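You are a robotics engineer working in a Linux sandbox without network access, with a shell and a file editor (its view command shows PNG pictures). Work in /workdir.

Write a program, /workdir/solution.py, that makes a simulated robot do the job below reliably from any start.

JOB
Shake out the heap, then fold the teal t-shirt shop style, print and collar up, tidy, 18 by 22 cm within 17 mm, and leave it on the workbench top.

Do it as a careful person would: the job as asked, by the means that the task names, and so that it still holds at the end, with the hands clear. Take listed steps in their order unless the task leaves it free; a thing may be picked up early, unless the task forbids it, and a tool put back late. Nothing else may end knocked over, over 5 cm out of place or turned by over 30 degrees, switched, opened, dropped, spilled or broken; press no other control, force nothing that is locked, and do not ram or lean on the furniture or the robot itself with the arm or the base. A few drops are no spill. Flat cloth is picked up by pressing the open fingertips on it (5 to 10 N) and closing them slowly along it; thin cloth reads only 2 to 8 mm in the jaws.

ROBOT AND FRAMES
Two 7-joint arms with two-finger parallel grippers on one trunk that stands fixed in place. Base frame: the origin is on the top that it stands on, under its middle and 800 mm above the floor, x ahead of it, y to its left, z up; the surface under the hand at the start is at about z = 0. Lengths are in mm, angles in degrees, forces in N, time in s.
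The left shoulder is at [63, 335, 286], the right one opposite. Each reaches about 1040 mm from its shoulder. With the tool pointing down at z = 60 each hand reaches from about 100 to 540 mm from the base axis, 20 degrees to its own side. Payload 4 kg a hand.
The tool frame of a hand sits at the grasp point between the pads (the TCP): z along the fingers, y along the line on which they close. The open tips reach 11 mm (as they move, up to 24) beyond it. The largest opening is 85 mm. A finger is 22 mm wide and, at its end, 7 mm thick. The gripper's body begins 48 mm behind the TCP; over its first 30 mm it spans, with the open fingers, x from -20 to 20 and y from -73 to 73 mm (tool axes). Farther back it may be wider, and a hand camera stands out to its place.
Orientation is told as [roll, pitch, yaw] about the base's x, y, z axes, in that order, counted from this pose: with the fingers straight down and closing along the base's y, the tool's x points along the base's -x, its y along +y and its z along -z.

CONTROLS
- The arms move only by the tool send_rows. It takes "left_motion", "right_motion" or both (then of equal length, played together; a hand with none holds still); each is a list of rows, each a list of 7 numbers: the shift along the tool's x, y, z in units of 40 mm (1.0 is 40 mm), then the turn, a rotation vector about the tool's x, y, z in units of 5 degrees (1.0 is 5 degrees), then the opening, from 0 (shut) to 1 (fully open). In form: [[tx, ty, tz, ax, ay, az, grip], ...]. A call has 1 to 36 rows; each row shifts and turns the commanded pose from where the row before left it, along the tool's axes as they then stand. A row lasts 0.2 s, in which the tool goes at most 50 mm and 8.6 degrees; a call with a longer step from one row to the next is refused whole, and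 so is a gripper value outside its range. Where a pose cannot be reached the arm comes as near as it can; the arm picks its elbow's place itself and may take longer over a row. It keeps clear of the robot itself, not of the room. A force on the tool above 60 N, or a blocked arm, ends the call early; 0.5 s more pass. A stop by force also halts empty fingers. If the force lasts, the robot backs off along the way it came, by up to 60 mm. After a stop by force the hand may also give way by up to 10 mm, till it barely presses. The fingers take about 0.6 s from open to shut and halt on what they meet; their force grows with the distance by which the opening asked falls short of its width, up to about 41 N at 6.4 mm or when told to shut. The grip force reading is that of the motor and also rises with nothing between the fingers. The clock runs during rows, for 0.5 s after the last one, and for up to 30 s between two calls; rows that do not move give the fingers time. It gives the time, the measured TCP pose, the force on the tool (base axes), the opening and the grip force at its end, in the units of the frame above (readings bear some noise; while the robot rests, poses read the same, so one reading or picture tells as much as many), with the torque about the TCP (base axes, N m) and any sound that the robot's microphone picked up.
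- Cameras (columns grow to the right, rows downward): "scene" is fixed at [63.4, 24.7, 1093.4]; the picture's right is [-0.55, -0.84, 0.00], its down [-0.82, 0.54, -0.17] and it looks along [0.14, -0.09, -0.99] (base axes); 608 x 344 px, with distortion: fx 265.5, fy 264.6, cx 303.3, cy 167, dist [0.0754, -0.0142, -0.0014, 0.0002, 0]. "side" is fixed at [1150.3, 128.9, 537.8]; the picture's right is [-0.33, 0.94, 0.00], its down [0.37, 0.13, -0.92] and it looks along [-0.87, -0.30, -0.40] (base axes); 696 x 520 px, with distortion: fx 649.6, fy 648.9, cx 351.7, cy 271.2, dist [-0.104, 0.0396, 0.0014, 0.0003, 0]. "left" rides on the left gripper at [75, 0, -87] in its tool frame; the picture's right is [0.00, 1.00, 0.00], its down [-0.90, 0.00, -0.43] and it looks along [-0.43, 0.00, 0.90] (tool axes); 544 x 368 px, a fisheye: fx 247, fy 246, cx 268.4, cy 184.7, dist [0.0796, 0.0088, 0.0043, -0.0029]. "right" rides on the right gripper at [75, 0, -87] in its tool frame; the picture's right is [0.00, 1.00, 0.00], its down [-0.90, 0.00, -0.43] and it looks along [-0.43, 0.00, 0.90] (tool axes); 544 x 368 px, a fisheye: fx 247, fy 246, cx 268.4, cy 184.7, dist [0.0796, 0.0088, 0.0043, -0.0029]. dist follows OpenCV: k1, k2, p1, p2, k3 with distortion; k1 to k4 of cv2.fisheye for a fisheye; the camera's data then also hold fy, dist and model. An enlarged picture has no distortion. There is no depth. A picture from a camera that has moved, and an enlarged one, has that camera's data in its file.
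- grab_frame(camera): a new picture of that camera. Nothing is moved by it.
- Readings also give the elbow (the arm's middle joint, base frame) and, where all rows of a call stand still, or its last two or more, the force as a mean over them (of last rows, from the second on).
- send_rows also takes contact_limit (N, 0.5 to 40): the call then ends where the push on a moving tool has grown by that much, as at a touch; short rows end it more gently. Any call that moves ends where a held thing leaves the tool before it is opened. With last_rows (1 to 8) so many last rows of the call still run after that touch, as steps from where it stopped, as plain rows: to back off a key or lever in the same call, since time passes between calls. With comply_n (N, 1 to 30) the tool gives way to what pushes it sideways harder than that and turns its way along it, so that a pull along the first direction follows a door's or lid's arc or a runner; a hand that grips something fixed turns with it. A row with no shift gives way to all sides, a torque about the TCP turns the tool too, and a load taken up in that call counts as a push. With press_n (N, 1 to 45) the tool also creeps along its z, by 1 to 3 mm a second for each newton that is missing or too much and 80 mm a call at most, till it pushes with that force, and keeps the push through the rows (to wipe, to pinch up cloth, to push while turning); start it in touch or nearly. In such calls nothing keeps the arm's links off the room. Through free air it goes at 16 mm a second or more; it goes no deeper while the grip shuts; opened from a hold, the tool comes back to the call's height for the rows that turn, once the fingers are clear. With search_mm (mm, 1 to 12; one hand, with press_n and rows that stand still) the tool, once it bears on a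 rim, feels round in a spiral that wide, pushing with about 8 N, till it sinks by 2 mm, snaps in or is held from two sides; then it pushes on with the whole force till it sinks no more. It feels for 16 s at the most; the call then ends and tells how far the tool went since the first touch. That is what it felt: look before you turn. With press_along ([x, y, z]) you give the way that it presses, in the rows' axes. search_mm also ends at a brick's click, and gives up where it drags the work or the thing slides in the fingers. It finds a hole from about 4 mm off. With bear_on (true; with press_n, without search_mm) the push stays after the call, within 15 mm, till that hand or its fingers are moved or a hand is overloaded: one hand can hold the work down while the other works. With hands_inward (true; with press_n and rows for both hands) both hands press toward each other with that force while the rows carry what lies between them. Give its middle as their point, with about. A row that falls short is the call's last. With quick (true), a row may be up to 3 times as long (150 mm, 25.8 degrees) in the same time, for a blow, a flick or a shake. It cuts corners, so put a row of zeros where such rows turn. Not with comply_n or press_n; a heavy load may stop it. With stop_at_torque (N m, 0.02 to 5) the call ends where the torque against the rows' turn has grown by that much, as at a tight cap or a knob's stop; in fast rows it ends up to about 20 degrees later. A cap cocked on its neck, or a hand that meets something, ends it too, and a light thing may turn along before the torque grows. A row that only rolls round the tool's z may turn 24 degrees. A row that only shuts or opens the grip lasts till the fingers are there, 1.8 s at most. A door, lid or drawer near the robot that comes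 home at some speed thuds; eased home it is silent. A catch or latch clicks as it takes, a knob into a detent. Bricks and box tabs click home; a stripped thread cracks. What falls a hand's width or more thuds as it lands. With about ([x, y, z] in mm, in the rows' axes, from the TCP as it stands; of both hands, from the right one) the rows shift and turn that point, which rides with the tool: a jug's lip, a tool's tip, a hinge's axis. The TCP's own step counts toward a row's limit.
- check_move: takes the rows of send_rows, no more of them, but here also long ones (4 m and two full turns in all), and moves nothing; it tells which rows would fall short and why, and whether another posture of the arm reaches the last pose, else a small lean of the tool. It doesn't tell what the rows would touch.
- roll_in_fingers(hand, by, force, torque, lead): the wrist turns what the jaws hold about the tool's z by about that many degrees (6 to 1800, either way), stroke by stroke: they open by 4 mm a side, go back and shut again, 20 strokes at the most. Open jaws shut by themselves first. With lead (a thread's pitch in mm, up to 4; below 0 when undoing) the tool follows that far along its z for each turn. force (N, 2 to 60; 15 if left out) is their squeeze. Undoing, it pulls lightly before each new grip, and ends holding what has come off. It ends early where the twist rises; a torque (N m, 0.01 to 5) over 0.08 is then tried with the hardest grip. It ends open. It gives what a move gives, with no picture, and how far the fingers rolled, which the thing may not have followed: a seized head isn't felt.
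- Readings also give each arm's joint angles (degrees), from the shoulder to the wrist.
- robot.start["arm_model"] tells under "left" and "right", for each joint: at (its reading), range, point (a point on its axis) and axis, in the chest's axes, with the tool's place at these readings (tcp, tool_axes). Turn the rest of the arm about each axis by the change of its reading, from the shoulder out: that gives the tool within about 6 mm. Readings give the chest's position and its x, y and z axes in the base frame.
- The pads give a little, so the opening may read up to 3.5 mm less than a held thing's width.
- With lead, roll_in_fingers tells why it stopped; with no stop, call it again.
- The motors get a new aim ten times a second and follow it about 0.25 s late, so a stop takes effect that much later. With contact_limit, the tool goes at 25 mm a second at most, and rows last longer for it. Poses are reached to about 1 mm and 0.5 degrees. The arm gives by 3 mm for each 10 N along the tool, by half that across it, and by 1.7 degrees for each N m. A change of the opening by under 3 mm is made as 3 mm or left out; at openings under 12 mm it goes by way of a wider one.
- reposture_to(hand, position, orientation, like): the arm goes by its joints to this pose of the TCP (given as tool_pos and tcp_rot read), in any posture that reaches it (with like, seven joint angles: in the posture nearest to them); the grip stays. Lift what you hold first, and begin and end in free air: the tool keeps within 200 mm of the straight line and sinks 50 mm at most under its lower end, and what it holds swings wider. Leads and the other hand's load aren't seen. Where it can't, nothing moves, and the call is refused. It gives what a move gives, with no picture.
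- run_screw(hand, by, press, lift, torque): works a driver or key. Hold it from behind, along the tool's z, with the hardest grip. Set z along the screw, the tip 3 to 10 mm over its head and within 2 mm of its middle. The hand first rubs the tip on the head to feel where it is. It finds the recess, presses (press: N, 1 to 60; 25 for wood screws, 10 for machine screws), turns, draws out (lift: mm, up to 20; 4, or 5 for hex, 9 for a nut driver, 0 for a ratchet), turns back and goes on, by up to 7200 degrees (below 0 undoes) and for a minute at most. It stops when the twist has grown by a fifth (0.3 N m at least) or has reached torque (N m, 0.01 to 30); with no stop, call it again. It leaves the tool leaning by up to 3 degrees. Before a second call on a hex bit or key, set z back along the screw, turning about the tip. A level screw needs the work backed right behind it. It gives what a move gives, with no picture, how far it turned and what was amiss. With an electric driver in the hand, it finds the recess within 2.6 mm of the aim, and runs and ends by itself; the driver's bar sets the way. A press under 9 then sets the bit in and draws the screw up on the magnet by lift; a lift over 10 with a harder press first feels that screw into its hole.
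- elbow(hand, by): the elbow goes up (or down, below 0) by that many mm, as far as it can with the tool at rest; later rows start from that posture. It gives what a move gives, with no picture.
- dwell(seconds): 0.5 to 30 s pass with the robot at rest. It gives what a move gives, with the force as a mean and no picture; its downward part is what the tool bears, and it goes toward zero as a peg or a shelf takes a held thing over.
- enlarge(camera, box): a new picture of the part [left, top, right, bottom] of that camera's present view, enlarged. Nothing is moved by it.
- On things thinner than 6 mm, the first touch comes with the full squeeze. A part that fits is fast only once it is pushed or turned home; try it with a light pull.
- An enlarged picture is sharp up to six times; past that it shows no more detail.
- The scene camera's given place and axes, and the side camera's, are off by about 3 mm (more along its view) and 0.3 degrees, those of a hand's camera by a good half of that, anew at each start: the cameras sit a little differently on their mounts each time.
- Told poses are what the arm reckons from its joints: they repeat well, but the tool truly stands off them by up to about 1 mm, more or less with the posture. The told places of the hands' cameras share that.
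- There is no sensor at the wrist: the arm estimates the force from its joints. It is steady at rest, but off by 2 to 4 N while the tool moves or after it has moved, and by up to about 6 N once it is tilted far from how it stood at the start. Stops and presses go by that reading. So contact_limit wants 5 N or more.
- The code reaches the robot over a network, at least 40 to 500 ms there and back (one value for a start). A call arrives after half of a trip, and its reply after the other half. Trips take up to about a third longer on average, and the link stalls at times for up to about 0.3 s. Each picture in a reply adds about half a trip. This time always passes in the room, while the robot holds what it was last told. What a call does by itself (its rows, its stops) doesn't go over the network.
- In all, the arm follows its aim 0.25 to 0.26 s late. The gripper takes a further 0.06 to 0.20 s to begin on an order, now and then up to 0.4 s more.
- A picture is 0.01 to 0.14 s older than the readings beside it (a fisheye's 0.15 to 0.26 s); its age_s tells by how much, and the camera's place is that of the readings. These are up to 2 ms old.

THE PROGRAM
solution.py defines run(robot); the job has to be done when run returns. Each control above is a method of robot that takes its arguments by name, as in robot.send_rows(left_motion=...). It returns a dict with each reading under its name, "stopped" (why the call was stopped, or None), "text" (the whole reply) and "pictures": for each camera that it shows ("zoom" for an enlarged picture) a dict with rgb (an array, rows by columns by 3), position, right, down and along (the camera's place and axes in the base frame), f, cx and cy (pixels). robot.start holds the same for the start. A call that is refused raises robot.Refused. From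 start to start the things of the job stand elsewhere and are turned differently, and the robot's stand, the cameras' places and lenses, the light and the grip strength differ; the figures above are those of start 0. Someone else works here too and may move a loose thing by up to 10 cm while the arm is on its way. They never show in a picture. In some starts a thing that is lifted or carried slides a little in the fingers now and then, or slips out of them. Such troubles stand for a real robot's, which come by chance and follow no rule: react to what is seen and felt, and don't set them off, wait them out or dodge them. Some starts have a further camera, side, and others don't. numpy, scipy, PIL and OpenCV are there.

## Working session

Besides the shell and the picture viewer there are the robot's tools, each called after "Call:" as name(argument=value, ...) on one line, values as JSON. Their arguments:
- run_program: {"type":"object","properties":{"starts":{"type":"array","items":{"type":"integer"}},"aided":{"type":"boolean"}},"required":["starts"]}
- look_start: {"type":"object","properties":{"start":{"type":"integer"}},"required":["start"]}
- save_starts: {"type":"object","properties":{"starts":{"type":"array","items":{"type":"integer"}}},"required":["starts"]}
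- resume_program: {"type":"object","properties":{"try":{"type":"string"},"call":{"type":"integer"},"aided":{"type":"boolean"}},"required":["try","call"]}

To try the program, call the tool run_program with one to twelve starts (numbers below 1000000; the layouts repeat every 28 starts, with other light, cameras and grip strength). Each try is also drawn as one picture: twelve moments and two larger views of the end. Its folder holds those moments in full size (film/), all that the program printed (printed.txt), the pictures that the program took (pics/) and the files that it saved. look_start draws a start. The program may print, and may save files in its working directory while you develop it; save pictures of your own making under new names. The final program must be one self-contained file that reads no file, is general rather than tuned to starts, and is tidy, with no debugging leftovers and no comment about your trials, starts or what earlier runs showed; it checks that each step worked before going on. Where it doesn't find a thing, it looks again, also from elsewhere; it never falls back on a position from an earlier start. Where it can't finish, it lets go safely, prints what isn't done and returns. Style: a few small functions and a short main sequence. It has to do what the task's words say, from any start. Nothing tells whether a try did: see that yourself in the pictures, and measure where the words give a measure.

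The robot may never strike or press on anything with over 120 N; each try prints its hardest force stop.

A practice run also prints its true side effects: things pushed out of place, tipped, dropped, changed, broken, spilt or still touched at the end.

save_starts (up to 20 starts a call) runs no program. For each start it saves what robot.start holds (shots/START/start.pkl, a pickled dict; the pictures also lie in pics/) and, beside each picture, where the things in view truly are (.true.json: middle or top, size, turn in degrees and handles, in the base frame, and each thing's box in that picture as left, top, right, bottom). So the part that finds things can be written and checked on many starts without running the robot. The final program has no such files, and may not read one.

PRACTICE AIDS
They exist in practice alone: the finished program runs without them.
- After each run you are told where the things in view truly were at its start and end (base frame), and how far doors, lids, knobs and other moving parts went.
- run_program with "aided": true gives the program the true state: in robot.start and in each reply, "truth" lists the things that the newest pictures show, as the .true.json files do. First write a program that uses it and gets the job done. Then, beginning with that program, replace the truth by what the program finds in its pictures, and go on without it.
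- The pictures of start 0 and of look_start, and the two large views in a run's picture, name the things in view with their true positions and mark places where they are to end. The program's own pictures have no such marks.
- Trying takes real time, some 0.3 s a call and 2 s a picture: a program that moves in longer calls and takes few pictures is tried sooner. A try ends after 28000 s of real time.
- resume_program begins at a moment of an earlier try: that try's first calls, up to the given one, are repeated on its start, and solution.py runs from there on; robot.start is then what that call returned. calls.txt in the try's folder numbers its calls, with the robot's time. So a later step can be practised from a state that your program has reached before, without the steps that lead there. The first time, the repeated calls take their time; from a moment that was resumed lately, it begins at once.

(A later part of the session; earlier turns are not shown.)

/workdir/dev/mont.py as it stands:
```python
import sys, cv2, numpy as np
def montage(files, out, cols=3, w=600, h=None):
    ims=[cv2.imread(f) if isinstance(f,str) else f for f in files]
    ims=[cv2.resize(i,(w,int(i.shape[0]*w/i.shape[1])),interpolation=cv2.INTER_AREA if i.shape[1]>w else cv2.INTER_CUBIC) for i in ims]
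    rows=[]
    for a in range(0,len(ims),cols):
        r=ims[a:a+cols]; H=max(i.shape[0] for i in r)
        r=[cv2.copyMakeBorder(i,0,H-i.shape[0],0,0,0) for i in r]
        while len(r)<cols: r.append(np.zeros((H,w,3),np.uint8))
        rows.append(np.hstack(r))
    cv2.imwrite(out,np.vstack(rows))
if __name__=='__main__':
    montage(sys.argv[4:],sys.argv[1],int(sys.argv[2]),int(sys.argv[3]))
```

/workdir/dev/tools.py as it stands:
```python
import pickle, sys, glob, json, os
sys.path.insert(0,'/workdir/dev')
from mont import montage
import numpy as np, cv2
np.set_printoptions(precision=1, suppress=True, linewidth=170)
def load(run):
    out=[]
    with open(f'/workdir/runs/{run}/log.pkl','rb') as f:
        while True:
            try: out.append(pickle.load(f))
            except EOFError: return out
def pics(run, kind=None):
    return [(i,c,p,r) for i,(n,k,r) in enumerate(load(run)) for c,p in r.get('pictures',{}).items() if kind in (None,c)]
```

View /workdir/v/a.png

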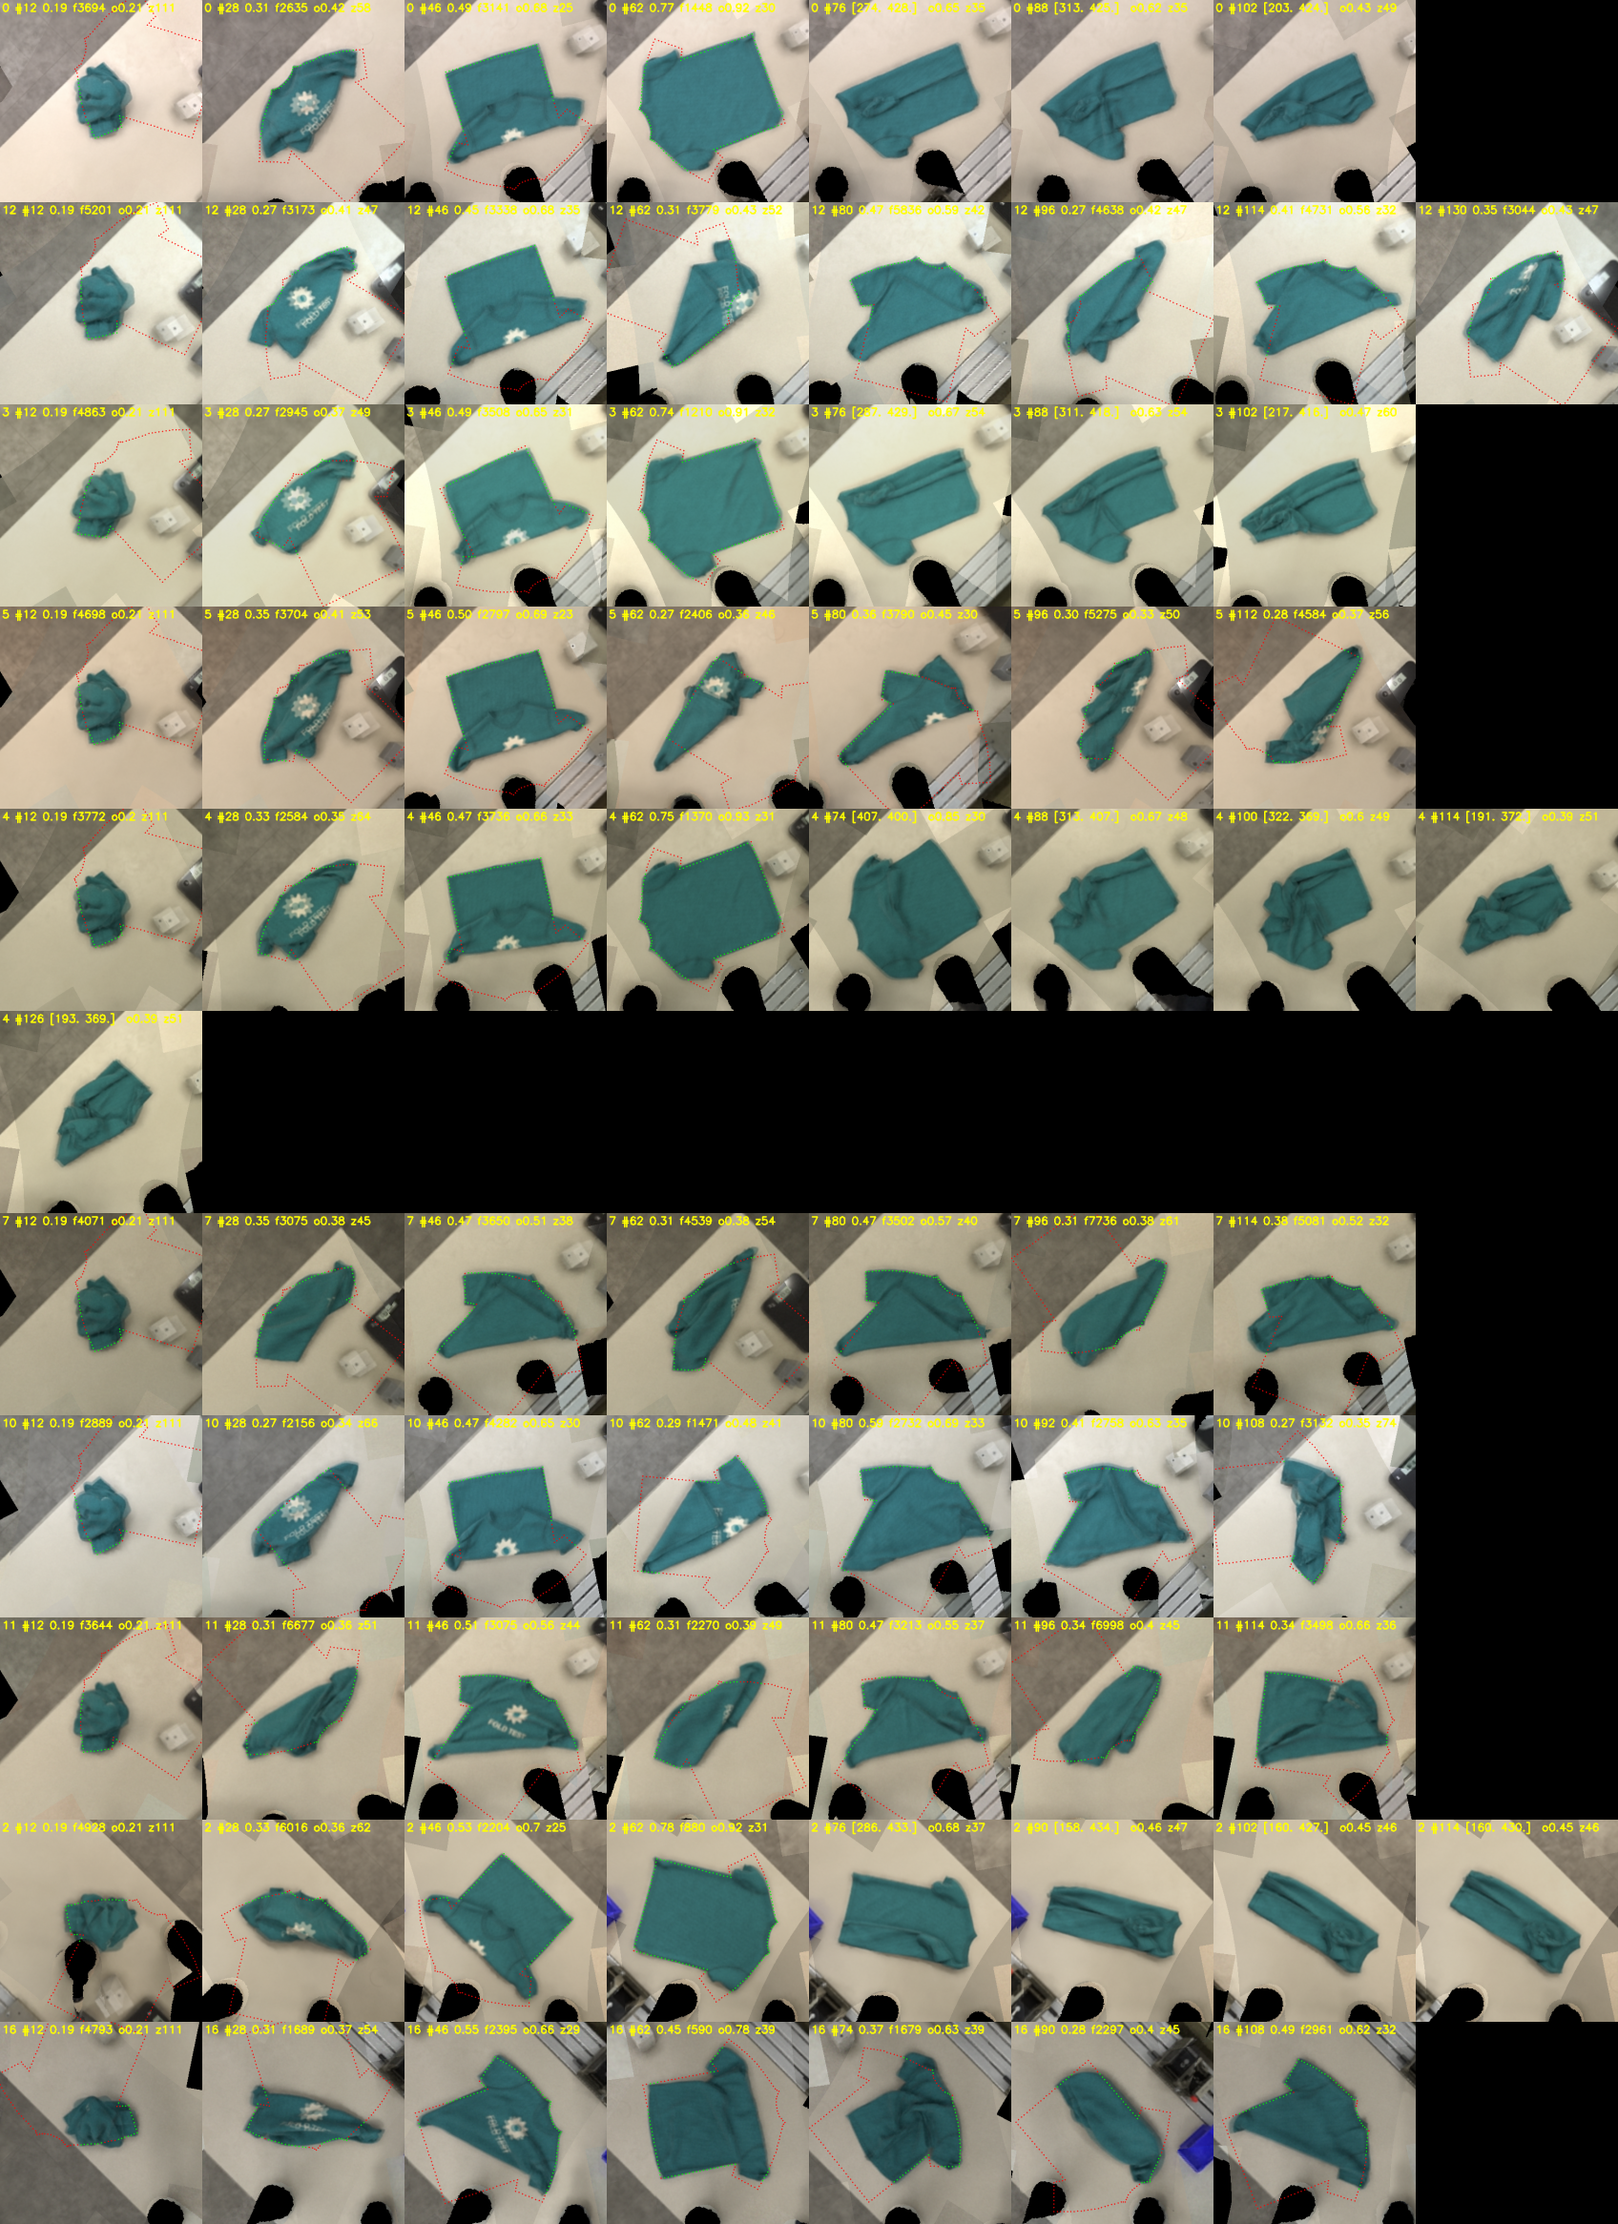

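```bash
cd /workdir; cat dev/mock.py; cat dev/t15.py; ls runs/*/ -d | tr '\n' ' '; ls shots | tr '\n' ' '
```

```text
from tools import *
import time
src=open('solution.py').read(); exec(src)
def bench_frame(s):
    T=[t for f in glob.glob(f'/workdir/shots/{s}/pics/*.true.json') for t in json.load(open(f))['things']]
    b=[t for t in T if t['name']=='workbench top'][0]; sh=[t for t in T if 'shirt' in t['name']][0]
    o=np.array(b['top'][:2]); U=toward(b['yaw'])
    if (np.array(sh['centre'][:2])-o)@U>0: U=-U
    return o,U,across(U),sh
class Mock:
    class Refused(Exception): pass
    def __init__(s,n):
        s.start=pickle.load(open(f'/workdir/shots/{n}/start.pkl','rb')); s.o,s.U,s.V,sh=bench_frame(n)
        s.a=Arms(s); s.st={h:list(s.a.tool(h)) for h in HANDS}; s.w={h:85. for h in HANDS}; s.t=0; s.j7={h:s.start[h+'_joint angles'][6] for h in HANDS}
        s.cloth=np.array(sh['centre'][:2])+np.array([r*toward(a) for a,r in zip(range(0,360,40),(90,95,100,90,125,90,100,95,110))]); s.print=None
        s.tex=np.full((500,1000,3),70,np.uint8); R=lambda u0,v0,u1,v1,c:cv2.rectangle(s.tex,s.px(u0,v0),s.px(u1,v1),c,-1)
        R(-980,-362,980,220,(200,190,170))
        for b in ((-745,-65,-660,10),(-770,90,-685,160),(-980,-90,-800,220),(45,90,160,230),(525,15,980,170),(550,-90,980,-35)): R(*b,(60,60,120))
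        for p,r in ((s.a.shoulder['left'],50),(s.a.shoulder['right'],50),(np.zeros(2),55)): cv2.circle(s.tex,s.q(p),int(r/2),(120,120,130),-1)
        s.trace=[]; s.worst=0; s.start['truth']=[sh]
    def px(s,u,v): return (int(u/2+500),int(250-v/2))
    def q(s,p): d=np.asarray(p)[:2]-s.o; return s.px(d@s.U,d@s.V)
    def read(s,stopped=None):
        r={'time_s':round(s.t,1),'stopped':stopped,'text':''}
        for h,(p,A) in s.st.items():
            tip=p+TIP*A[:,2]; lean=unit(A[:2,2])*between(A[:,2],-UP); L,st=arm_links(s.a.shoulder[h],tip,lean); e=L[2]
            up=Rotation.from_rotvec([-lean[1],lean[0],0],degrees=True).as_matrix()@A
            j=s.a.wrist_sign[h]*(s.a.bearing(h,p)+180-heading(-up[:,0])); s.j7[h]+=wrap(j-s.j7[h])
            if st>15 or abs(s.j7[h])>172: s.say.add(f'{h[0]} strain {st:.0f} j7 {s.j7[h]:.0f} z {tip[2]:.0f}')
            r.update({h+'_tool_pos':p.round(1).tolist(),h+'_tcp_rot':Rotation.from_matrix(A@DOWN).as_euler('xyz',degrees=True).tolist(),h+'_gripper_width':max(s.w[h],3),h+'_grip_force':0,h+'_force':[0,0,0],h+'_elbow':e.tolist(),h+'_joint angles':[0]*6+[s.j7[h]]})
        return r
    say=set()
    def clash(s):
        L=[]; C=[]
        for h,(p,A) in s.st.items():
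            tip=p+TIP*A[:,2]; l,st=arm_links(s.a.shoulder[h],tip,unit(A[:2,2])*between(A[:,2],-UP)); L.append(l); C.append(np.array([p+A@[0,0,-87],p+A@[80,0,-87]])); s.low['strain']=max(s.low.get('strain',0),st)
        for k,v in (('arm',apart(*L)),('mast',min(apart(l,MAST) for l in L)),('cam',min(apart(C[0],L[1]),apart(C[1],L[0]),apart(*C))),('post',min(apart(c,q) for c in C for q in (MAST,*[np.array([at(x,0),x]) for x in s.a.shoulder.values()])))): s.low[k]=min(s.low.get(k,999),v)
    low={}
    def send_rows(s,contact_limit=None,quick=False,press_n=None,**k):
        n=len(next(iter(k.values()))); assert n<=36; s.t+=0.7
        for i in range(n):
            s.t+=0.2
            for key,rows in k.items():
                h=key.split('_')[0]; r=np.array(rows[i]); p,A=s.st[h]; f=3 if quick else 1
                assert norm(r[:3])*40<=50*f and norm(r[3:6])*5<=8.6*f and 0<=r[6]<=1,(r,i,n)
                s.st[h]=[p+A@r[:3]*40,A@Rotation.from_rotvec(r[3:6]*5,degrees=True).as_matrix()]; s.w[h]=r[6]*85
                tip=s.st[h][0]+TIP*s.st[h][1][:,2]
                if s.w[h]<5 or press_n: s.trace.append((h,tip))
                if key==list(k)[-1]: s.clash()
                if contact_limit and (tip[2]<0 or (tip[2]>100 and i>3)): return s.read('touch')
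        return s.read()
    def reposture_to(s,hand,position,orientation,like):
        s.st[hand]=[np.array(position),Rotation.from_euler('xyz',orientation,degrees=True).as_matrix()@DOWN]; s.j7[hand]=like[6]; s.t+=2; return s.read()
    def elbow(s,**k): return s.read()
    def picture(s): 
        t=s.tex.copy(); cv2.fillPoly(t,[np.array([s.q(p) for p in s.cloth])],(30,100,100))
        if s.print is not None: cv2.circle(t,s.q(s.print),24,(220,220,200),-1)
        return t
    def enlarge(s,**k): return {}
    def grab_frame(s,camera):
        p=dict(s.start['pictures'][camera]); H,W=p['rgb'].shape[:2]
        if camera in HANDS:
            t,A=s.st[camera]; p.update(position=t+A@[75,0,-87],right=A@[0,1,0],down=A@unit([-.9,0,-.43]),along=A@unit([-.43,0,.9]))
        v,u=np.mgrid[:H,:W]; x,y=(u-p['cx'])/p['f'],(v-p['cy'])/p['f']; r=np.hypot(x,y)+1e-9
        if camera in HANDS:
            th=np.linspace(0,1.5,200); k=np.tan(np.interp(r,th*np.polyval([*p['dist'][::-1],1],th**2),th))/r; x,y=x*k,y*k
        else: p['dist']=[0]*5
        d=x[...,None]*p['right']+y[...,None]*p['down']+p['along']; P=np.array(p['position'])+d*((4-p['position'][2])/np.minimum(d[...,2],-1e-3))[...,None]
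        D=P[...,:2]-s.o; p['rgb']=cv2.remap(s.picture(),(D@s.U/2+500).astype('f4'),(250-D@s.V/2).astype('f4'),cv2.INTER_LINEAR)
        return {'pictures':{camera:p}}
ims=[]; os.makedirs('/tmp/mock',exist_ok=True); os.chdir('/tmp/mock')
def shot(M,text):
    im=M.picture()[...,::-1].copy()
    for h,p in M.trace: cv2.circle(im,M.q(p),2+int(p[2]/80),(0,0,255) if h=='left' else (255,0,0),1)
    M.trace=[]; im=im[110:460,120:820].copy(); cv2.putText(im,text,(5,35),0,1.2,(0,255,255),3); ims.append(im)
    print(' ',text,sorted(M.say)[:2],{k:round(float(v)) for k,v in M.low.items()}); M.say.clear(); M.low.clear()
for n in map(int,sys.argv[1:]):
    exec(src); M=Mock(n); last={}
    def hook(cls,name,after,before=None):
        f=getattr(cls,name)
        def g(*a,**k):
            if before: before(*a[1:],**k)
            r=f(*a,**k); after(r,*a[1:],**k); return r
        setattr(cls,name,g)
    hook(Planner,'strip',lambda r,*a:last.update(strip=r[1]))
    def tip(r,*a): M.print=None; M.cloth=place(last['strip'],[(0,12),(-25,-20),(-70,-250),(-70,-380),(0,-445),(70,-380),(70,-250),(25,-20)]); shot(M,f'{n} tip')
    hook(Worker,'shake_out',tip)
    def laid(r,spots,paths,frame,stretch=False,**k):
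        grips=paths[:,-1,:2]; was=M.print is not None; M.print=None
        if stretch:
            head=np.argmin([norm(s[0]-last['strip'][:2]) for s in spots]); sg=-np.sign(grips[head][0])
            P=np.vstack([OUTLINE[:10],OUTLINE[13:]]); a,b=np.array([-219,-151]),np.array([155,-412]); x=unit(b-a); T=lambda P:(P-(a+b)/2)@np.array([x,across(x)]).T*[sg,-1]
            M.cloth=place(frame,T(P))
            last['n']=last.get('n',0)+1
            if sg*int(os.environ.get('CUFF',1))*(-1)**(last['n']+1)>0: M.print=place(frame,T(np.array([[0.,-132]])))[0]
        else: M.cloth=place(frame,OUTLINE); last['lo'],last['hi']=np.array([-999.,-999]),np.array([999.,999]); last['frame']=frame
        shot(M,'lay')
    hook(Worker,'lay',laid)
    def folded(r,frame,fold,*a):
        s,e=within(last['frame'],place(frame,fold[0][[0,-1],:2]))
        if abs(s[0]-e[0])>50: last['hi' if s[0]>0 else 'lo'][0]=(s[0]+e[0]-np.sign(s[0])*9)/2; M.cloth=place(last['frame'],np.clip(RIM,last['lo'],last['hi'])); s[0]<0 and shot(M,'sides')
        else:
            shot(M,'top'); M.cloth=place(last['frame'],np.clip(RIM,last['lo'],[last['hi'][0],-200])); M.print=place(last['frame'],[(0,-280)])[0]
    hook(Worker,'fold',folded)
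    t0=time.time(); k=len(ims); run(M); print(f'\n{n}: sim {M.t:.0f} cpu {time.time()-t0:.0f}')
    if os.environ.get('V'): print(''.join(l[:170].rstrip()+'\n' for l in open('log.txt') if l.startswith(('NOTE','PLAN')) and 'body' not in l and (os.environ['V']=='2' or ' grip ' not in l)))
    ims=ims[:k+10]; ims+=[np.zeros_like(ims[0])]*(-len(ims)%5)
montage(ims,'/workdir/v/a.png',5,340)
# study: best common frames per stand with a 3D model of the top fold
import sys; starts=list(map(int,sys.argv[1:])); sys.argv=sys.argv[:1]
exec(open('dev/mock.py').read().split("ims=[];")[0])
os.makedirs('/tmp/mock',exist_ok=True); os.chdir('/tmp/mock')
def gap3(p,a,b):
    w,o=b-a,p-a; s=np.clip((o*w).sum(-1)/((w*w).sum(-1)+1e-9),0,1); return norm(o-s[...,None]*w)
LE=np.vstack([[0,0]]+[m*toward(np.arange(0,360,45)) for m in (14,28)])
def top3d(P,frames,fold):
    A=P.arms; res=[]
    for order in (fold,fold[::-1]):
        cfg={}
        for h,path in zip(HANDS,order):
            tip=place(frames,path[[0,2,4,5,-1]])[:,:,None,:]; sh=A.shoulder[h]
            e,w,st=arm_points(sh,tip,LE); tip=np.broadcast_to(tip,w.shape)
            pts=np.stack([tip+(w-tip)*.3,tip+(w-tip)*.65,w,w+(e-w)*.33,w+(e-w)*.66,e],-2)
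            pole=gap3(pts,np.array([0,0,0.]),np.array([-141,0,1000.])).min(-1)
            room=P.bench.room_at(tip)
            c=3*st+0.6*norm(LE)+keep_off(pole,105)+keep_off(norm(tip[...,:2]),115)*(tip[...,2]<140)+keep_off(norm((tip-sh)[...,:2]),130)+(tip[...,2]<100)*3*over(48-room)
            cfg[h]=(c,pts,tip,w,e,sh)
        def d(a,b):
            _,pts,*_=cfg[a]; _,_,tip,w,e,sh=cfg[b]; p=pts[:,:,:,None]; t,w,e=(x[:,:,None,:,None] for x in (tip+(w-tip)*.3,w,e))
            return np.minimum.reduce([gap3(p,t,w),gap3(p,w,e),gap3(p,e,sh),gap3(p,at(sh,0),sh)+0*gap3(p,t,w)]).min(-1)
        D=np.minimum(d('left','right'),d('right','left').swapaxes(2,3))
        C=(cfg['left'][0][...,:,None]+cfg['right'][0][...,None,:]+keep_off(D,125)).min((-1,-2))
        res.append(C.max(-1)+.3*C.mean(-1))
    return np.minimum(*res)
ims=[]
for n in starts:
    M=Mock(n); W=Worker(M); W.survey(); W.bench.add(W.view_of(np.array([300.,0])),W.cloth); P=W.planner
    spots=P.bench.grid.xy[::4,::4].reshape(-1,2); spots=spots[(P.bench.room_at(spots)>0)&(norm(spots-(250,0))<800)]
    F=np.vstack([at(spots,a) for a in np.arange(-180.,180,7.5)])
    cr=P.cramped(place(F,COVER)); F,cr=F[cr<300],cr[cr<300]
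    s1,s2=P.pair(F,FOLDS[0]),P.pair(F,FOLDS[1]); k=np.maximum(s1,s2)<330; F,cr,s1,s2=F[k],cr[k],s1[k],s2[k]
    t2=P.pair(F,FOLDS[2]); single=np.minimum(*[sum(P.effort(h,place(F,p)).max(-1) for h,p in zip(HANDS,o)) for o in (FOLDS[2],FOLDS[2][::-1])])
    k=np.argsort(single+cr+s1+s2)[:700]; F,cr,s1,s2,t2=F[k],cr[k],s1[k],s2[k],t2[k]
    t3=np.concatenate([top3d(P,F[i:i+25],FOLDS[2]) for i in range(0,len(F),25)])
    def laycost(g): return np.minimum(*[P.paths(*[place(F,p) for p in laying(g[o],COVER)]) for o in ([0,1],[1,0])])
    la,lb,lh=laycost(SIDE_HOLD[0][:,0]),laycost(SIDE_HOLD[0][:,0]*MIRROR),laycost(HEM_HOLD[0][:,0])
    tot=cr+s1+s2+t3+np.minimum(la,lb)
    print(n,len(F))
    for name,T in (('3d',tot),('2d',tot-t3+t2)):
        for j,i in enumerate(np.argsort(T)[:2]):
            print('  ',name,F[i].round(),f'cr {cr[i]:.0f} s {s1[i]:.0f} {s2[i]:.0f} top3 {t3[i]:.0f} top2 {t2[i]:.0f} lay {la[i]:.0f} {lb[i]:.0f} hem {lh[i]:.0f}')
    i=np.argmin(tot); M.cloth=place(F[i],OUTLINE); im=M.picture()[110:460,120:820,::-1].copy(); cv2.putText(im,str(n),(5,35),0,1.2,(0,255,255),3); ims.append(im)
montage(ims,'/workdir/v/a.png',4,420)
runs/003_start0/ runs/004_start0/ runs/004_start12/ runs/004_start3/ runs/004_start5/ runs/005_start0/ runs/005_start12/ runs/005_start13/ runs/005_start19/ runs/005_start3/ runs/005_start5/ runs/006_start0/ runs/006_start10/ runs/006_start15/ runs/006_start16/ runs/006_start18/ runs/006_start19/ runs/006_start2/ runs/006_start26/ runs/006_start3/ runs/006_start4/ runs/006_start6/ runs/007_start0/ runs/007_start10/ runs/007_start12/ runs/007_start13/ runs/007_start16/ runs/007_start19/ runs/007_start2/ runs/007_start3/ runs/007_start4/ runs/007_start5/ runs/008_start0/ runs/008_start10/ runs/008_start12/ runs/008_start13/ runs/008_start16/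 runs/008_start2/ runs/008_start3/ runs/008_start4/ runs/008_start5/ runs/008_start6/ runs/008_start7/ runs/008_start9/ runs/009_start0/ runs/009_start10/ runs/009_start11/ runs/009_start12/ runs/009_start16/ runs/009_start2/ runs/009_start3/ runs/009_start4/ runs/009_start5/ runs/009_start6/ runs/009_start7/ runs/009_start9/ runs/010_start0/ runs/010_start10/ runs/010_start11/ runs/010_start12/ runs/010_start13/ runs/010_start16/ runs/010_start2/ runs/010_start3/ runs/010_start4/ runs/010_start5/ runs/010_start6/ runs/010_start7/ 0 1 10 11 12 13 14 15 16 17 18 19 2 20 21 22 23 24 25 26 27 28 29 3 30 31 4 5 6 7 8 9 
```

```bash
cd /workdir; sed -n '/^#92 /,/^#108 /p' runs/010_start0/log.txt | cut -c1-220; grep -n 'check_move' -r runs/*/log.txt | head -3; grep -rn "check_move" dev/*.py | head
```

```text
#92 reposture_to t=330.1 real=1099 hand=left position=[406, -23, 174] like=[46, 32, 0, 88, 0, 60, -137]
     l p=[406.4, -23.4, 173.9] r=[0, 0, -89] F=[-2.1, 1.6, 0.9] w=85.2 g=0.1 q=[47, 32, 2, 88, -2, 60, -135]
#93 reposture_to t=333.8 real=1103 hand=right position=[435, -330, 174] like=[0, 19, 0, 111, 0, 50, 66]
     r p=[435.4, -330.0, 174.3] r=[0, 0, -114] F=[-1.5, -0.7, 1.3] w=85.2 g=0.1 q=[-2, 18, -2, 111, 1, 50, 66]
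#94 send_rows t=335.8 real=1104 left_motion=6 right_motion=6
     l p=[406.4, -21.9, 41.9] r=[0, 0, -88] F=[-3.5, 0.3, 0.3] w=44.3 g=0.0 q=[46, 44, 2, 96, -2, 41, -136]
     r p=[435.5, -331.3, 41.2] r=[0, 0, -114] F=[-0.4, 0.1, 2.6] w=44.3 g=0.1 q=[-1, 34, -2, 120, 3, 26, 64]
#95 send_rows t=337.8 real=1112 left_motion=7 contact_limit=6 STOP=stopped in row 6 (left hand): the force on the tool changed by as much as was asked; the commanded p
     l p=[406.6, -21.8, 23.7] r=[0, 0, -88] F=[-3.3, -0.5, 3.0] w=45.0 g=0.6 q=[46, 46, 2, 96, -2, 38, -135]
#96 send_rows t=339.8 real=1122 right_motion=7 contact_limit=6 STOP=stopped in row 6 (right hand): the force on the tool changed by as much as was asked; the commanded 
     r p=[435.8, -331.0, 24.3] r=[0, 0, -114] F=[-1.9, -1.4, 4.1] w=45.0 g=0.1 q=[-1, 37, -2, 120, 3, 23, 63]
#97 send_rows t=342.3 real=1139 left_motion=9 right_motion=9
     l p=[387.9, -22.4, 25.9] r=[0, 0, -88] F=[-0.3, -0.6, 4.2] w=4.0 g=4.8 q=[48, 44, 2, 99, -2, 36, -136]
     r p=[416.4, -322.2, 26.3] r=[0, 0, -114] F=[1.7, -1.5, 4.6] w=2.8 g=41.0 q=[0, 35, -2, 124, 3, 21, 62]
#98 send_rows t=349.7 real=1192 left_motion=32 right_motion=32
     l p=[594.6, -143.8, 315.5] r=[5, 66, 118] F=[-4.9, -0.7, -1.6] w=3.7 g=4.0 q=[-8, 50, -62, 94, 12, 1, 34]
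     r p=[491.7, 12.1, 533.1] r=[-24, -18, 94] F=[-0.7, -1.3, -1.4] w=2.5 g=40.6 q=[43, 14, 7, 56, -3, 80, -127]
#99 elbow t=355.5 real=1231 hand=left by=200
     l p=[594.6, -144.1, 315.4] r=[5, 66, 119] F=[-6.3, -1.9, -1.2] w=3.7 g=4.0 q=[-8, 49, -62, 94, 4, 1, 42]
     left hand out of reach, approached as far as the arm can: row 1
#100 send_rows t=357.9 real=1246 left_motion=4 right_motion=4 quick=True
     l p=[594.6, -143.5, 314.5] r=[5, 66, 119] F=[-6.2, 0.0, -1.1] w=3.7 g=4.1 q=[-8, 50, -62, 94, 4, 1, 41]
     r p=[491.7, 12.4, 533.0] r=[-24, -18, 94] F=[-1.2, -1.6, 0.6] w=2.5 g=41.1 q=[43, 14, 7, 56, -3, 80, -127]
#101 grab_frame t=None real=1249 camera=side
#102 send_rows t=360.1 real=1262 left_motion=5 right_motion=5
     l p=[600.5, -152.9, 355.7] r=[8, 63, 120] F=[-6.5, -0.9, -1.3] w=3.7 g=4.2 q=[-6, 46, -61, 86, 2, 13, 38]
     r p=[486.7, 20.1, 519.9] r=[-23, -28, 96] F=[0.2, -2.1, 0.9] w=2.5 g=41.1 q=[37, 10, 6, 66, -15, 71, -121]
     left hand out of reach, approached as far as the arm can: row 2 (row 2: the arm would meet the other arm; short by 30.0 mm and 3.0 degrees) | right hand out of reach, approached as far as the arm can: row 2 (row 2: 
#103 send_rows t=362.4 real=1279 right_motion=4
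     r p=[486.4, 18.9, 528.7] r=[-23, -28, 95] F=[0.7, -1.1, -0.5] w=43.7 g=0.1 q=[37, 10, 6, 65, -14, 72, -122]
#104 send_rows t=363.4 real=1286 left_motion=13
     l p=[597.2, -154.8, 357.2] r=[7, 62, 120] F=[-6.0, -1.1, -1.7] w=3.7 g=4.3 q=[-4, 44, -59, 85, 2, 14, 36]
     left hand out of reach, approached as far as the arm can: row 1 (row 1: the arm would meet the other arm; short by 14.0 mm and 5.0 degrees)
#105 send_rows t=366.2 real=1311 left_motion=4
     l p=[598.1, -155.2, 365.3] r=[7, 62, 120] F=[-5.9, -0.8, -0.2] w=43.7 g=0.0 q=[-7, 48, -68, 84, 31, 17, 12]
#106 reposture_to t=378.1 real=1325 hand=right position=[481, -410, 452] like=[-26, 19, 0, 61, 0, 105, 106]
     r p=[481.5, -410.1, 452.5] r=[0, 21, -100] F=[0.7, 1.6, 0.1] w=43.7 g=0.0 q=[-36, 20, -18, 60, -15, 104, 96]
#107 reposture_to t=382.1 real=1329 hand=left position=[423, -79, 452] like=[45, 17, 0, 63, 0, 79, 15]
     l p=[422.6, -78.8, 452.0] r=[0, 22, 120] F=[-3.6, -0.4, -1.6] w=43.7 g=0.0 q=[43, 17, -3, 63, -4, 78, 14]
#108 send_rows t=383.6 real=1330 left_motion=1 right_motion=1
```

```bash
cd /workdir; cat dev/t16.py; python3 dev/t16.py 010_start12:3:7 010_start11:5:9 007_start0:-4:99; grep -h 'NOTE\|TRUTH' runs/010_start11/log.txt | tail -9 | cut -c1-330; for s in 0 7 2 16 6; do echo; grep -h 'TRUTH' runs/010_start$s/log.txt | head -3 | cut -c1-260; done
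```

```text
from sights import *
# args: run:i0:i1  profile of the silhouette's x-extent by y in the frame of sight i0, for sights i0..i1
for a in sys.argv[1:]:
    run,i0,i1=a.split(':'); fs=sorted(glob.glob(f'runs/{run}/sight*.pkl'))[int(i0):int(i1)+1]; f0=None
    print(a); print(''.join(l[:150] for l in open(f'runs/{run}/log.txt') if 'fold cost' in l),end='')
    for f in fs:
        s,v,text,frame,truth,n=sight_of(f); f0=frame if f0 is None else f0
        r=within(f0,s.rim); out=[]
        for y in (-40,-115,-200,-300,-390):
            k=np.abs(r[:,1]-y)<4; out.append(f'{r[k,0].min():.0f}..{r[k,0].max():.0f}' if k.any() else '-')
        print('  ',n,out,f'y {r[:,1].min():.0f}..{r[:,1].max():.0f}','own',within(f0,np.array(truth['own_corners'])).round().astype(int).tolist(),'neck',within(f0,np.array([truth['neck']])).round()[0])
010_start12:3:7
NOTE #67 t=209.3 fold cost 10 from [[186.0, -123.0], [128.0, -398.0]] to [[3.0, -123.0], [61.0, -398.0]]
NOTE #81 t=251.9 fold cost 0 from [[-217.0, -102.0], [-128.0, -399.0]] to [[34.0, -102.0], [-55.0, -399.0]]
NOTE #95 t=297.4 fold cost 53 from [[65.0, -30.0], [-68.0, -24.0]] to [[65.0, -402.0], [-68.0, -408.0]]
   67 ['-162..163', '-242..208', '-159..159', '-153..157', '-155..155'] y -424..12 own [[138, -406], [-146, -421], [-237, -101], [169, -108]] neck [-4.  4.]
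   81 ['-158..90', '-239..90', '-158..91', '-151..95', '-152..96'] y -423..10 own [[66, -415], [-146, -421], [-237, -101], [28, -112]] neck [-2.  2.]
   95 ['-76..88', '-78..89', '-81..90', '-80..95', '-82..94'] y -424..9 own [[63, -416], [-27, -423], [41, -113], [27, -113]] neck [-4.  2.]
   109 ['-', '-', '-', '-78..108', '-83..94'] y -440..-245 own [[47, -418], [-28, -422], [-40, -348], [28, -401]] neck [ -17. -384.]
010_start11:5:9
NOTE #102 t=309.6 fold cost 89 from [[218.0, -99.0], [126.0, -391.0]] to [[-29.0, -99.0], [63.0, -391.0]]
NOTE #116 t=356.6 fold cost 38 from [[-215.0, -113.0], [-127.0, -396.0]] to [[8.0, -113.0], [-80.0, -396.0]]
NOTE #130 t=399.2 fold cost 345 from [[72.0, -25.0], [-61.0, -26.0]] to [[72.0, -407.0], [-61.0, -406.0]]
   102 ['-168..159', '-239..233', '-156..159', '-152..153', '-156..152'] y -422..5 own [[143, -419], [-144, -411], [-228, -100], [241, -85]] neck [-7.  0.]
   116 ['-145..83', '-232..82', '-151..84', '-150..82', '-151..76'] y -426..0 own [[70, -422], [-145, -417], [-227, -97], [-62, -101]] neck [ 5. -4.]
   130 ['-86..80', '-90..80', '-91..84', '-89..84', '-82..82'] y -428..1 own [[74, -422], [-38, -419], [13, -116], [-58, -104]] neck [-1. -5.]
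   147 ['-', '-', '-', '-94..92', '-85..92'] y -473..-251 own [[69, -423], [-35, -416], [19, -371], [-52, -375]] neck [  22. -462.]
007_start0:-4:99
   104 ['-79..87', '-200..88', '-137..90', '-136..91', '-138..86'] y -425..-5 own [[12, -416], [-139, -412], [-203, -83], [-30, -104]] neck [ 33. -13.]
   118 ['-65..91', '-71..85', '-80..81', '-82..80', '-82..79'] y -427..-2 own [[16, -422], [-23, -406], [22, -92], [-24, -99]] neck [ 39. -14.]
   132 ['-', '-', '-', '-109..73', '-102..84'] y -497..-268 own [[15, -430], [-29, -422], [-2, -433], [-39, -383]] neck [  45. -483.]
   143 ['-', '-', '-', '-105..79', '-94..89'] y -496..-257 own [[15, -431], [-29, -422], [-2, -433], [-39, -383]] neck [  45. -483.]
NOTE #130 t=399.2 rect [179. 432.] low [ -89. -419.] high [89. 13.] fill 0.92 print 0 frame [ 522. -135.  291.]
TRUTH open=0.51 top=35.0 size=[174. 415.] {'centre': [340.0, -202.0, 8.0], 'own_corners': [[160.0, -348.0, 20.0], [127.0, -241.0, 11.0], [430.0, -191.0, 20.0], [418.0, -120.0, 15.0]], 'neck': [531.0, -142.0, 2.0]}
NOTE #130 t=399.2 fold cost 345 from [[72.0, -25.0], [-61.0, -26.0]] to [[72.0, -407.0], [-61.0, -406.0]]
NOTE #130 t=399.2 grip left cost 56 swivel 0 lean 0.0
NOTE #130 t=399.2 grip right cost 36 swivel 0 lean 27.5
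NOTE #130 t=399.2 grip left cost 57 swivel 0 lean 0.0
NOTE #147 t=446.7 rect [187. 222.] low [ -93. -209.] high [93. 13.] fill 0.82 print 3684 frame [ 286. -226.  289.]
TRUTH open=0.28 top=40.0 size=[153. 209.] {'centre': [207.0, -254.0, 14.0], 'own_corners': [[158.0, -344.0, 10.0], [131.0, -243.0, 9.0], [191.0, -280.0, 11.0], [164.0, -214.0, 14.0]], 'neck': [106.0, -312.0, 2.0]}
NOTE #148 t=446.7 end

TRUTH open=0.21 top=111.0 size=[ 90. 224.] {'centre': [549.0, -244.0, 32.0], 'own_corners': [[594.0, -179.0, 1.0], [555.0, -241.0, 1.0], [440.0, -222.0, 1.0], [643.0, -248.0, 1.0]], 'neck': [479.0, -296.0, 5.0]}
TRUTH open=0.39 top=64.0 size=[ 95. 393.] {'centre': [336.0, -90.0, 18.0], 'own_corners': [[339.0, -7.0, 1.0], [299.0, -39.0, 42.0], [478.0, -264.0, 3.0], [216.0, 38.0, 1.0]], 'neck': [416.0, -75.0, 2.0]}
TRUTH open=0.68 top=32.0 size=[460. 269.] {'centre': [289.0, -274.0, 6.0], 'own_corners': [[379.0, -67.0, 2.0], [522.0, -331.0, 6.0], [340.0, -500.0, 3.0], [116.0, -116.0, 1.0]], 'neck': [321.0, -257.0, 6.0]}

TRUTH open=0.21 top=111.0 size=[ 91. 223.] {'centre': [511.0, -254.0, 32.0], 'own_corners': [[557.0, -189.0, 1.0], [518.0, -250.0, 1.0], [403.0, -230.0, 1.0], [605.0, -259.0, 1.0]], 'neck': [440.0, -304.0, 5.0]}
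TRUTH open=0.36 top=51.0 size=[103. 381.] {'centre': [346.0, -81.0, 16.0], 'own_corners': [[310.0, -109.0, 1.0], [340.0, 11.0, 11.0], [502.0, -238.0, 5.0], [222.0, 48.0, 1.0]], 'neck': [355.0, -93.0, 1.0]}
TRUTH open=0.74 top=34.0 size=[315. 317.] {'centre': [357.0, -104.0, 6.0], 'own_corners': [[104.0, -140.0, 5.0], [330.0, -362.0, 6.0], [568.0, -193.0, 3.0], [256.0, 100.0, 6.0]], 'neck': [371.0, -98.0, 2.0]}

TRUTH open=0.21 top=111.0 size=[ 90. 223.] {'centre': [123.0, -67.0, 32.0], 'own_corners': [[180.0, -122.0, 1.0], [125.0, -74.0, 1.0], [162.0, 36.0, 1.0], [104.0, -160.0, 1.0]], 'neck': [83.0, 10.0, 5.0]}
TRUTH open=0.39 top=45.0 size=[137. 452.] {'centre': [290.0, 113.0, 14.0], 'own_corners': [[421.0, 193.0, 1.0], [383.0, 113.0, 18.0], [147.0, -74.0, 3.0], [374.0, 296.0, 4.0]], 'neck': [355.0, 51.0, 4.0]}
TRUTH open=0.68 top=24.0 size=[471. 270.] {'centre': [296.0, 240.0, 5.0], 'own_corners': [[520.0, 196.0, 2.0], [295.0, -5.0, 2.0], [88.0, 135.0, 3.0], [435.0, 452.0, 11.0]], 'neck': [324.0, 222.0, 6.0]}

TRUTH open=0.21 top=111.0 size=[ 90. 223.] {'centre': [368.0, 545.0, 32.0], 'own_corners': [[307.0, 596.0, 1.0], [365.0, 552.0, 1.0], [336.0, 439.0, 1.0], [380.0, 639.0, 1.0]], 'neck': [413.0, 471.0, 5.0]}
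TRUTH open=0.39 top=46.0 size=[ 34. 416.] {'centre': [338.0, 248.0, 16.0], 'own_corners': [[299.0, 478.0, 2.0], [289.0, 302.0, 1.0], [301.0, 21.0, 5.0], [376.0, 360.0, 1.0]], 'neck': [254.0, 208.0, 7.0]}
TRUTH open=0.68 top=45.0 size=[190. 319.] {'centre': [273.0, 259.0, 6.0], 'own_corners': [[373.0, 522.0, 2.0], [328.0, 265.0, 1.0], [65.0, 125.0, 24.0], [498.0, 220.0, 6.0]], 'neck': [280.0, 84.0, 2.0]}

TRUTH open=0.21 top=111.0 size=[ 91. 223.] {'centre': [77.0, 850.0, 32.0], 'own_corners': [[-2.0, 856.0, 1.0], [71.0, 854.0, 1.0], [113.0, 745.0, 1.0], [34.0, 934.0, 1.0]], 'neck': [157.0, 815.0, 5.0]}
TRUTH open=0.37 top=57.0 size=[ 46. 426.] {'centre': [243.0, 528.0, 17.0], 'own_corners': [[216.0, 618.0, 1.0], [268.0, 609.0, 2.0], [335.0, 316.0, 3.0], [142.0, 688.0, 1.0]], 'neck': [332.0, 553.0, 2.0]}
TRUTH open=0.68 top=30.0 size=[270. 310.] {'centre': [195.0, 412.0, 6.0], 'own_corners': [[363.0, 579.0, 6.0], [392.0, 270.0, 2.0], [155.0, 180.0, 7.0], [105.0, 641.0, 1.0]], 'neck': [220.0, 417.0, 6.0]}
```

```bash
cd /workdir; grep -h 'sleeve hand' runs/010_start*/log.txt; grep 'NOTE' runs/010_start6/log.txt | cut -c1-170 | head -40; ls shots/6/pics shots/1/pics; python3 - <<'EOF'
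import sys; sys.path.insert(0,'dev')
from tools import *
ims=[]
for s in (6,9,17,1):
    for c in ('scene',):
        f=glob.glob(f'shots/{s}/pics/*{c}.png')
        if f: ims.append(cv2.resize(cv2.imread(f[0]),(912,516),interpolation=cv2.INTER_CUBIC))
montage(ims,'v/a.png',2,900)
EOF
```

```text
NOTE #12 t=29.2 sleeve hand 169 188 best place [ 464. -432. -150.] 60
NOTE #12 t=18.3 sleeve hand 254 223 best place [ 416. -384. -142.] 115
NOTE #12 t=19.8 sleeve hand 236 221 best place [ 416. -384. -142.] 140
NOTE #12 t=28.5 sleeve hand 166 183 best place [ 464. -432. -150.] 56
NOTE #12 t=27.7 sleeve hand 166 190 best place [ 464. -432. -150.] 55
NOTE #12 t=30.9 sleeve hand 165 161 best place [488. 456. -30.] 61
NOTE #12 t=18.2 sleeve hand 190 201 best place [464. 432. -30.] 60
NOTE #12 t=29.7 sleeve hand 166 188 best place [ 464. -432. -150.] 54
NOTE #12 t=19.7 sleeve hand 238 233 best place [ 416. -384. -142.] 128
NOTE #12 t=28.2 sleeve hand 182 194 best place [ 464. -408. -142.] 69
NOTE #11 t=32.5 sleeve hand 754 542 best place [ 296. -216. -165.] 322
NOTE #12 t=29.1 sleeve hand 243 228 best place [ 416. -384. -142.] 119
NOTE #11 t=32.5 sleeve hand 754 542 best place [ 296. -216. -165.] 322
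NOTE #11 t=32.5 area 27436 share 0.19 print 0 folding - right
NOTE #11 t=32.5 body 0.05 low [-242. -187.] high [-12.  -9.]
NOTE #11 t=32.5 grip left cost 4 swivel 0 lean 0.0
NOTE #11 t=32.5 grip left cost 1 swivel 0 lean 0.0
NOTE #27 t=94.4 area 45200 share 0.34 print 0 folding - right
NOTE #27 t=94.4 body 0.28 low [-221. -152.] high [232.  12.]
NOTE #27 t=94.4 ends cost 113 goal [128. 408.  98.]
NOTE #27 t=94.4 grip left cost 3 swivel 0 lean 0.0
NOTE #27 t=94.4 grip right cost 6 swivel 0 lean -2.5
NOTE #27 t=94.4 grip left cost 3 swivel 0 lean 0.0
NOTE #46 t=147.7 area 94172 share 0.48 print 0 folding - right
NOTE #46 t=147.7 body 0.70 low [-241. -421.] high [ 253. -121.]
NOTE #46 t=147.7 hold [[127.0, -388.0], [222.0, -157.0]] reach 291 plain [0.98, 0.13]
NOTE #46 t=147.7 hold [[222.0, -157.0], [127.0, -388.0]] reach 120 plain [0.98, 0.13]
NOTE #46 t=147.7 hold [[-129.0, -391.0], [-209.0, -175.0]] reach 12 plain [0.95, 0.06]
NOTE #46 t=147.7 hold [[-209.0, -175.0], [-129.0, -391.0]] reach 89 plain [0.95, 0.06]
NOTE #46 t=147.7 hold [[127.0, -388.0], [-129.0, -391.0]] reach 0 plain [1.0]
NOTE #46 t=147.7 hold [[-129.0, -391.0], [127.0, -388.0]] reach 146 plain [1.0]
NOTE #46 t=147.7 option [[132.0, -395.0], [213.0, -112.0]] extra 279 up 0 lay 183 folding 354 goal [176.   0. 158.]
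NOTE #46 t=147.7 option [[-132.0, -395.0], [-213.0, -112.0]] extra 279 up 500 lay 234 folding 509 goal [200. 312.  22.]
NOTE #46 t=147.7 option [[213.0, -112.0], [132.0, -395.0]] extra 193 up 0 lay 209 folding 354 goal [176.   0. 158.]
NOTE #46 t=147.7 option [[-213.0, -112.0], [-132.0, -395.0]] extra 193 up 500 lay 239 folding 509 goal [200. 312.  22.]
NOTE #46 t=147.7 option [[-132.0, -395.0], [-213.0, -112.0]] extra 155 up 0 lay 241 folding 509 goal [200. 312.  22.]
NOTE #46 t=147.7 option [[132.0, -395.0], [213.0, -112.0]] extra 155 up 500 lay 177 folding 354 goal [176.   0. 158.]
NOTE #46 t=147.7 option [[-213.0, -112.0], [-132.0, -395.0]] extra 194 up 0 lay 247 folding 509 goal [200. 312.  22.]
NOTE #46 t=147.7 option [[213.0, -112.0], [132.0, -395.0]] extra 194 up 500 lay 202 folding 354 goal [176.   0. 158.]
NOTE #46 t=147.7 option [[132.0, -395.0], [-132.0, -395.0]] extra 600 up 0 lay 263 folding 403 goal [ 296. -168. -165.]
NOTE #46 t=147.7 option [[-132.0, -395.0], [132.0, -395.0]] extra 600 up 500 lay 363 folding 354 goal [176.   0. 158.]
NOTE #46 t=147.7 option [[-132.0, -395.0], [132.0, -395.0]] extra 673 up 0 lay 358 folding 354 goal [176.   0. 158.]
NOTE #46 t=147.7 option [[132.0, -395.0], [-132.0, -395.0]] extra 673 up 500 lay 266 folding 403 goal [ 296. -168. -165.]
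NOTE #46 t=147.7 chosen [176.   0. 158.]
NOTE #46 t=147.7 grip left cost 31 swivel -15 lean 0.0
NOTE #46 t=147.7 grip right cost 196 swivel -75 lean -35.0
NOTE #46 t=147.7 grip left cost 35 swivel -15 lean 0.0
NOTE #57 t=190.9 area 93808 share 0.49 print 0 folding - right
NOTE #57 t=190.9 body 0.71 low [-241. -420.] high [ 240. -122.]
NOTE #57 t=190.9 hold [[132.0, -392.0], [208.0, -158.0]] reach 294 plain [1.0, 0.13]
NOTE #57 t=190.9 hold [[208.0, -158.0], [132.0, -392.0]] reach 120 plain [1.0, 0.13]
NOTE #57 t=190.9 hold [[-130.0, -391.0], [-209.0, -176.0]] reach 12 plain [0.95, 0.06]
shots/1/pics:
000_left.json
000_left.png
000_left.true.json
000_right.json
000_right.png
000_right.true.json
000_scene.json
000_scene.png
000_scene.true.json
000_side.json
000_side.png
000_side.true.json

shots/6/pics:
000_left.json
000_left.png
000_left.true.json
000_right.json
000_right.png
000_right.true.json
000_scene.json
000_scene.png
000_scene.true.json
000_side.json
000_side.png
000_side.true.json
```

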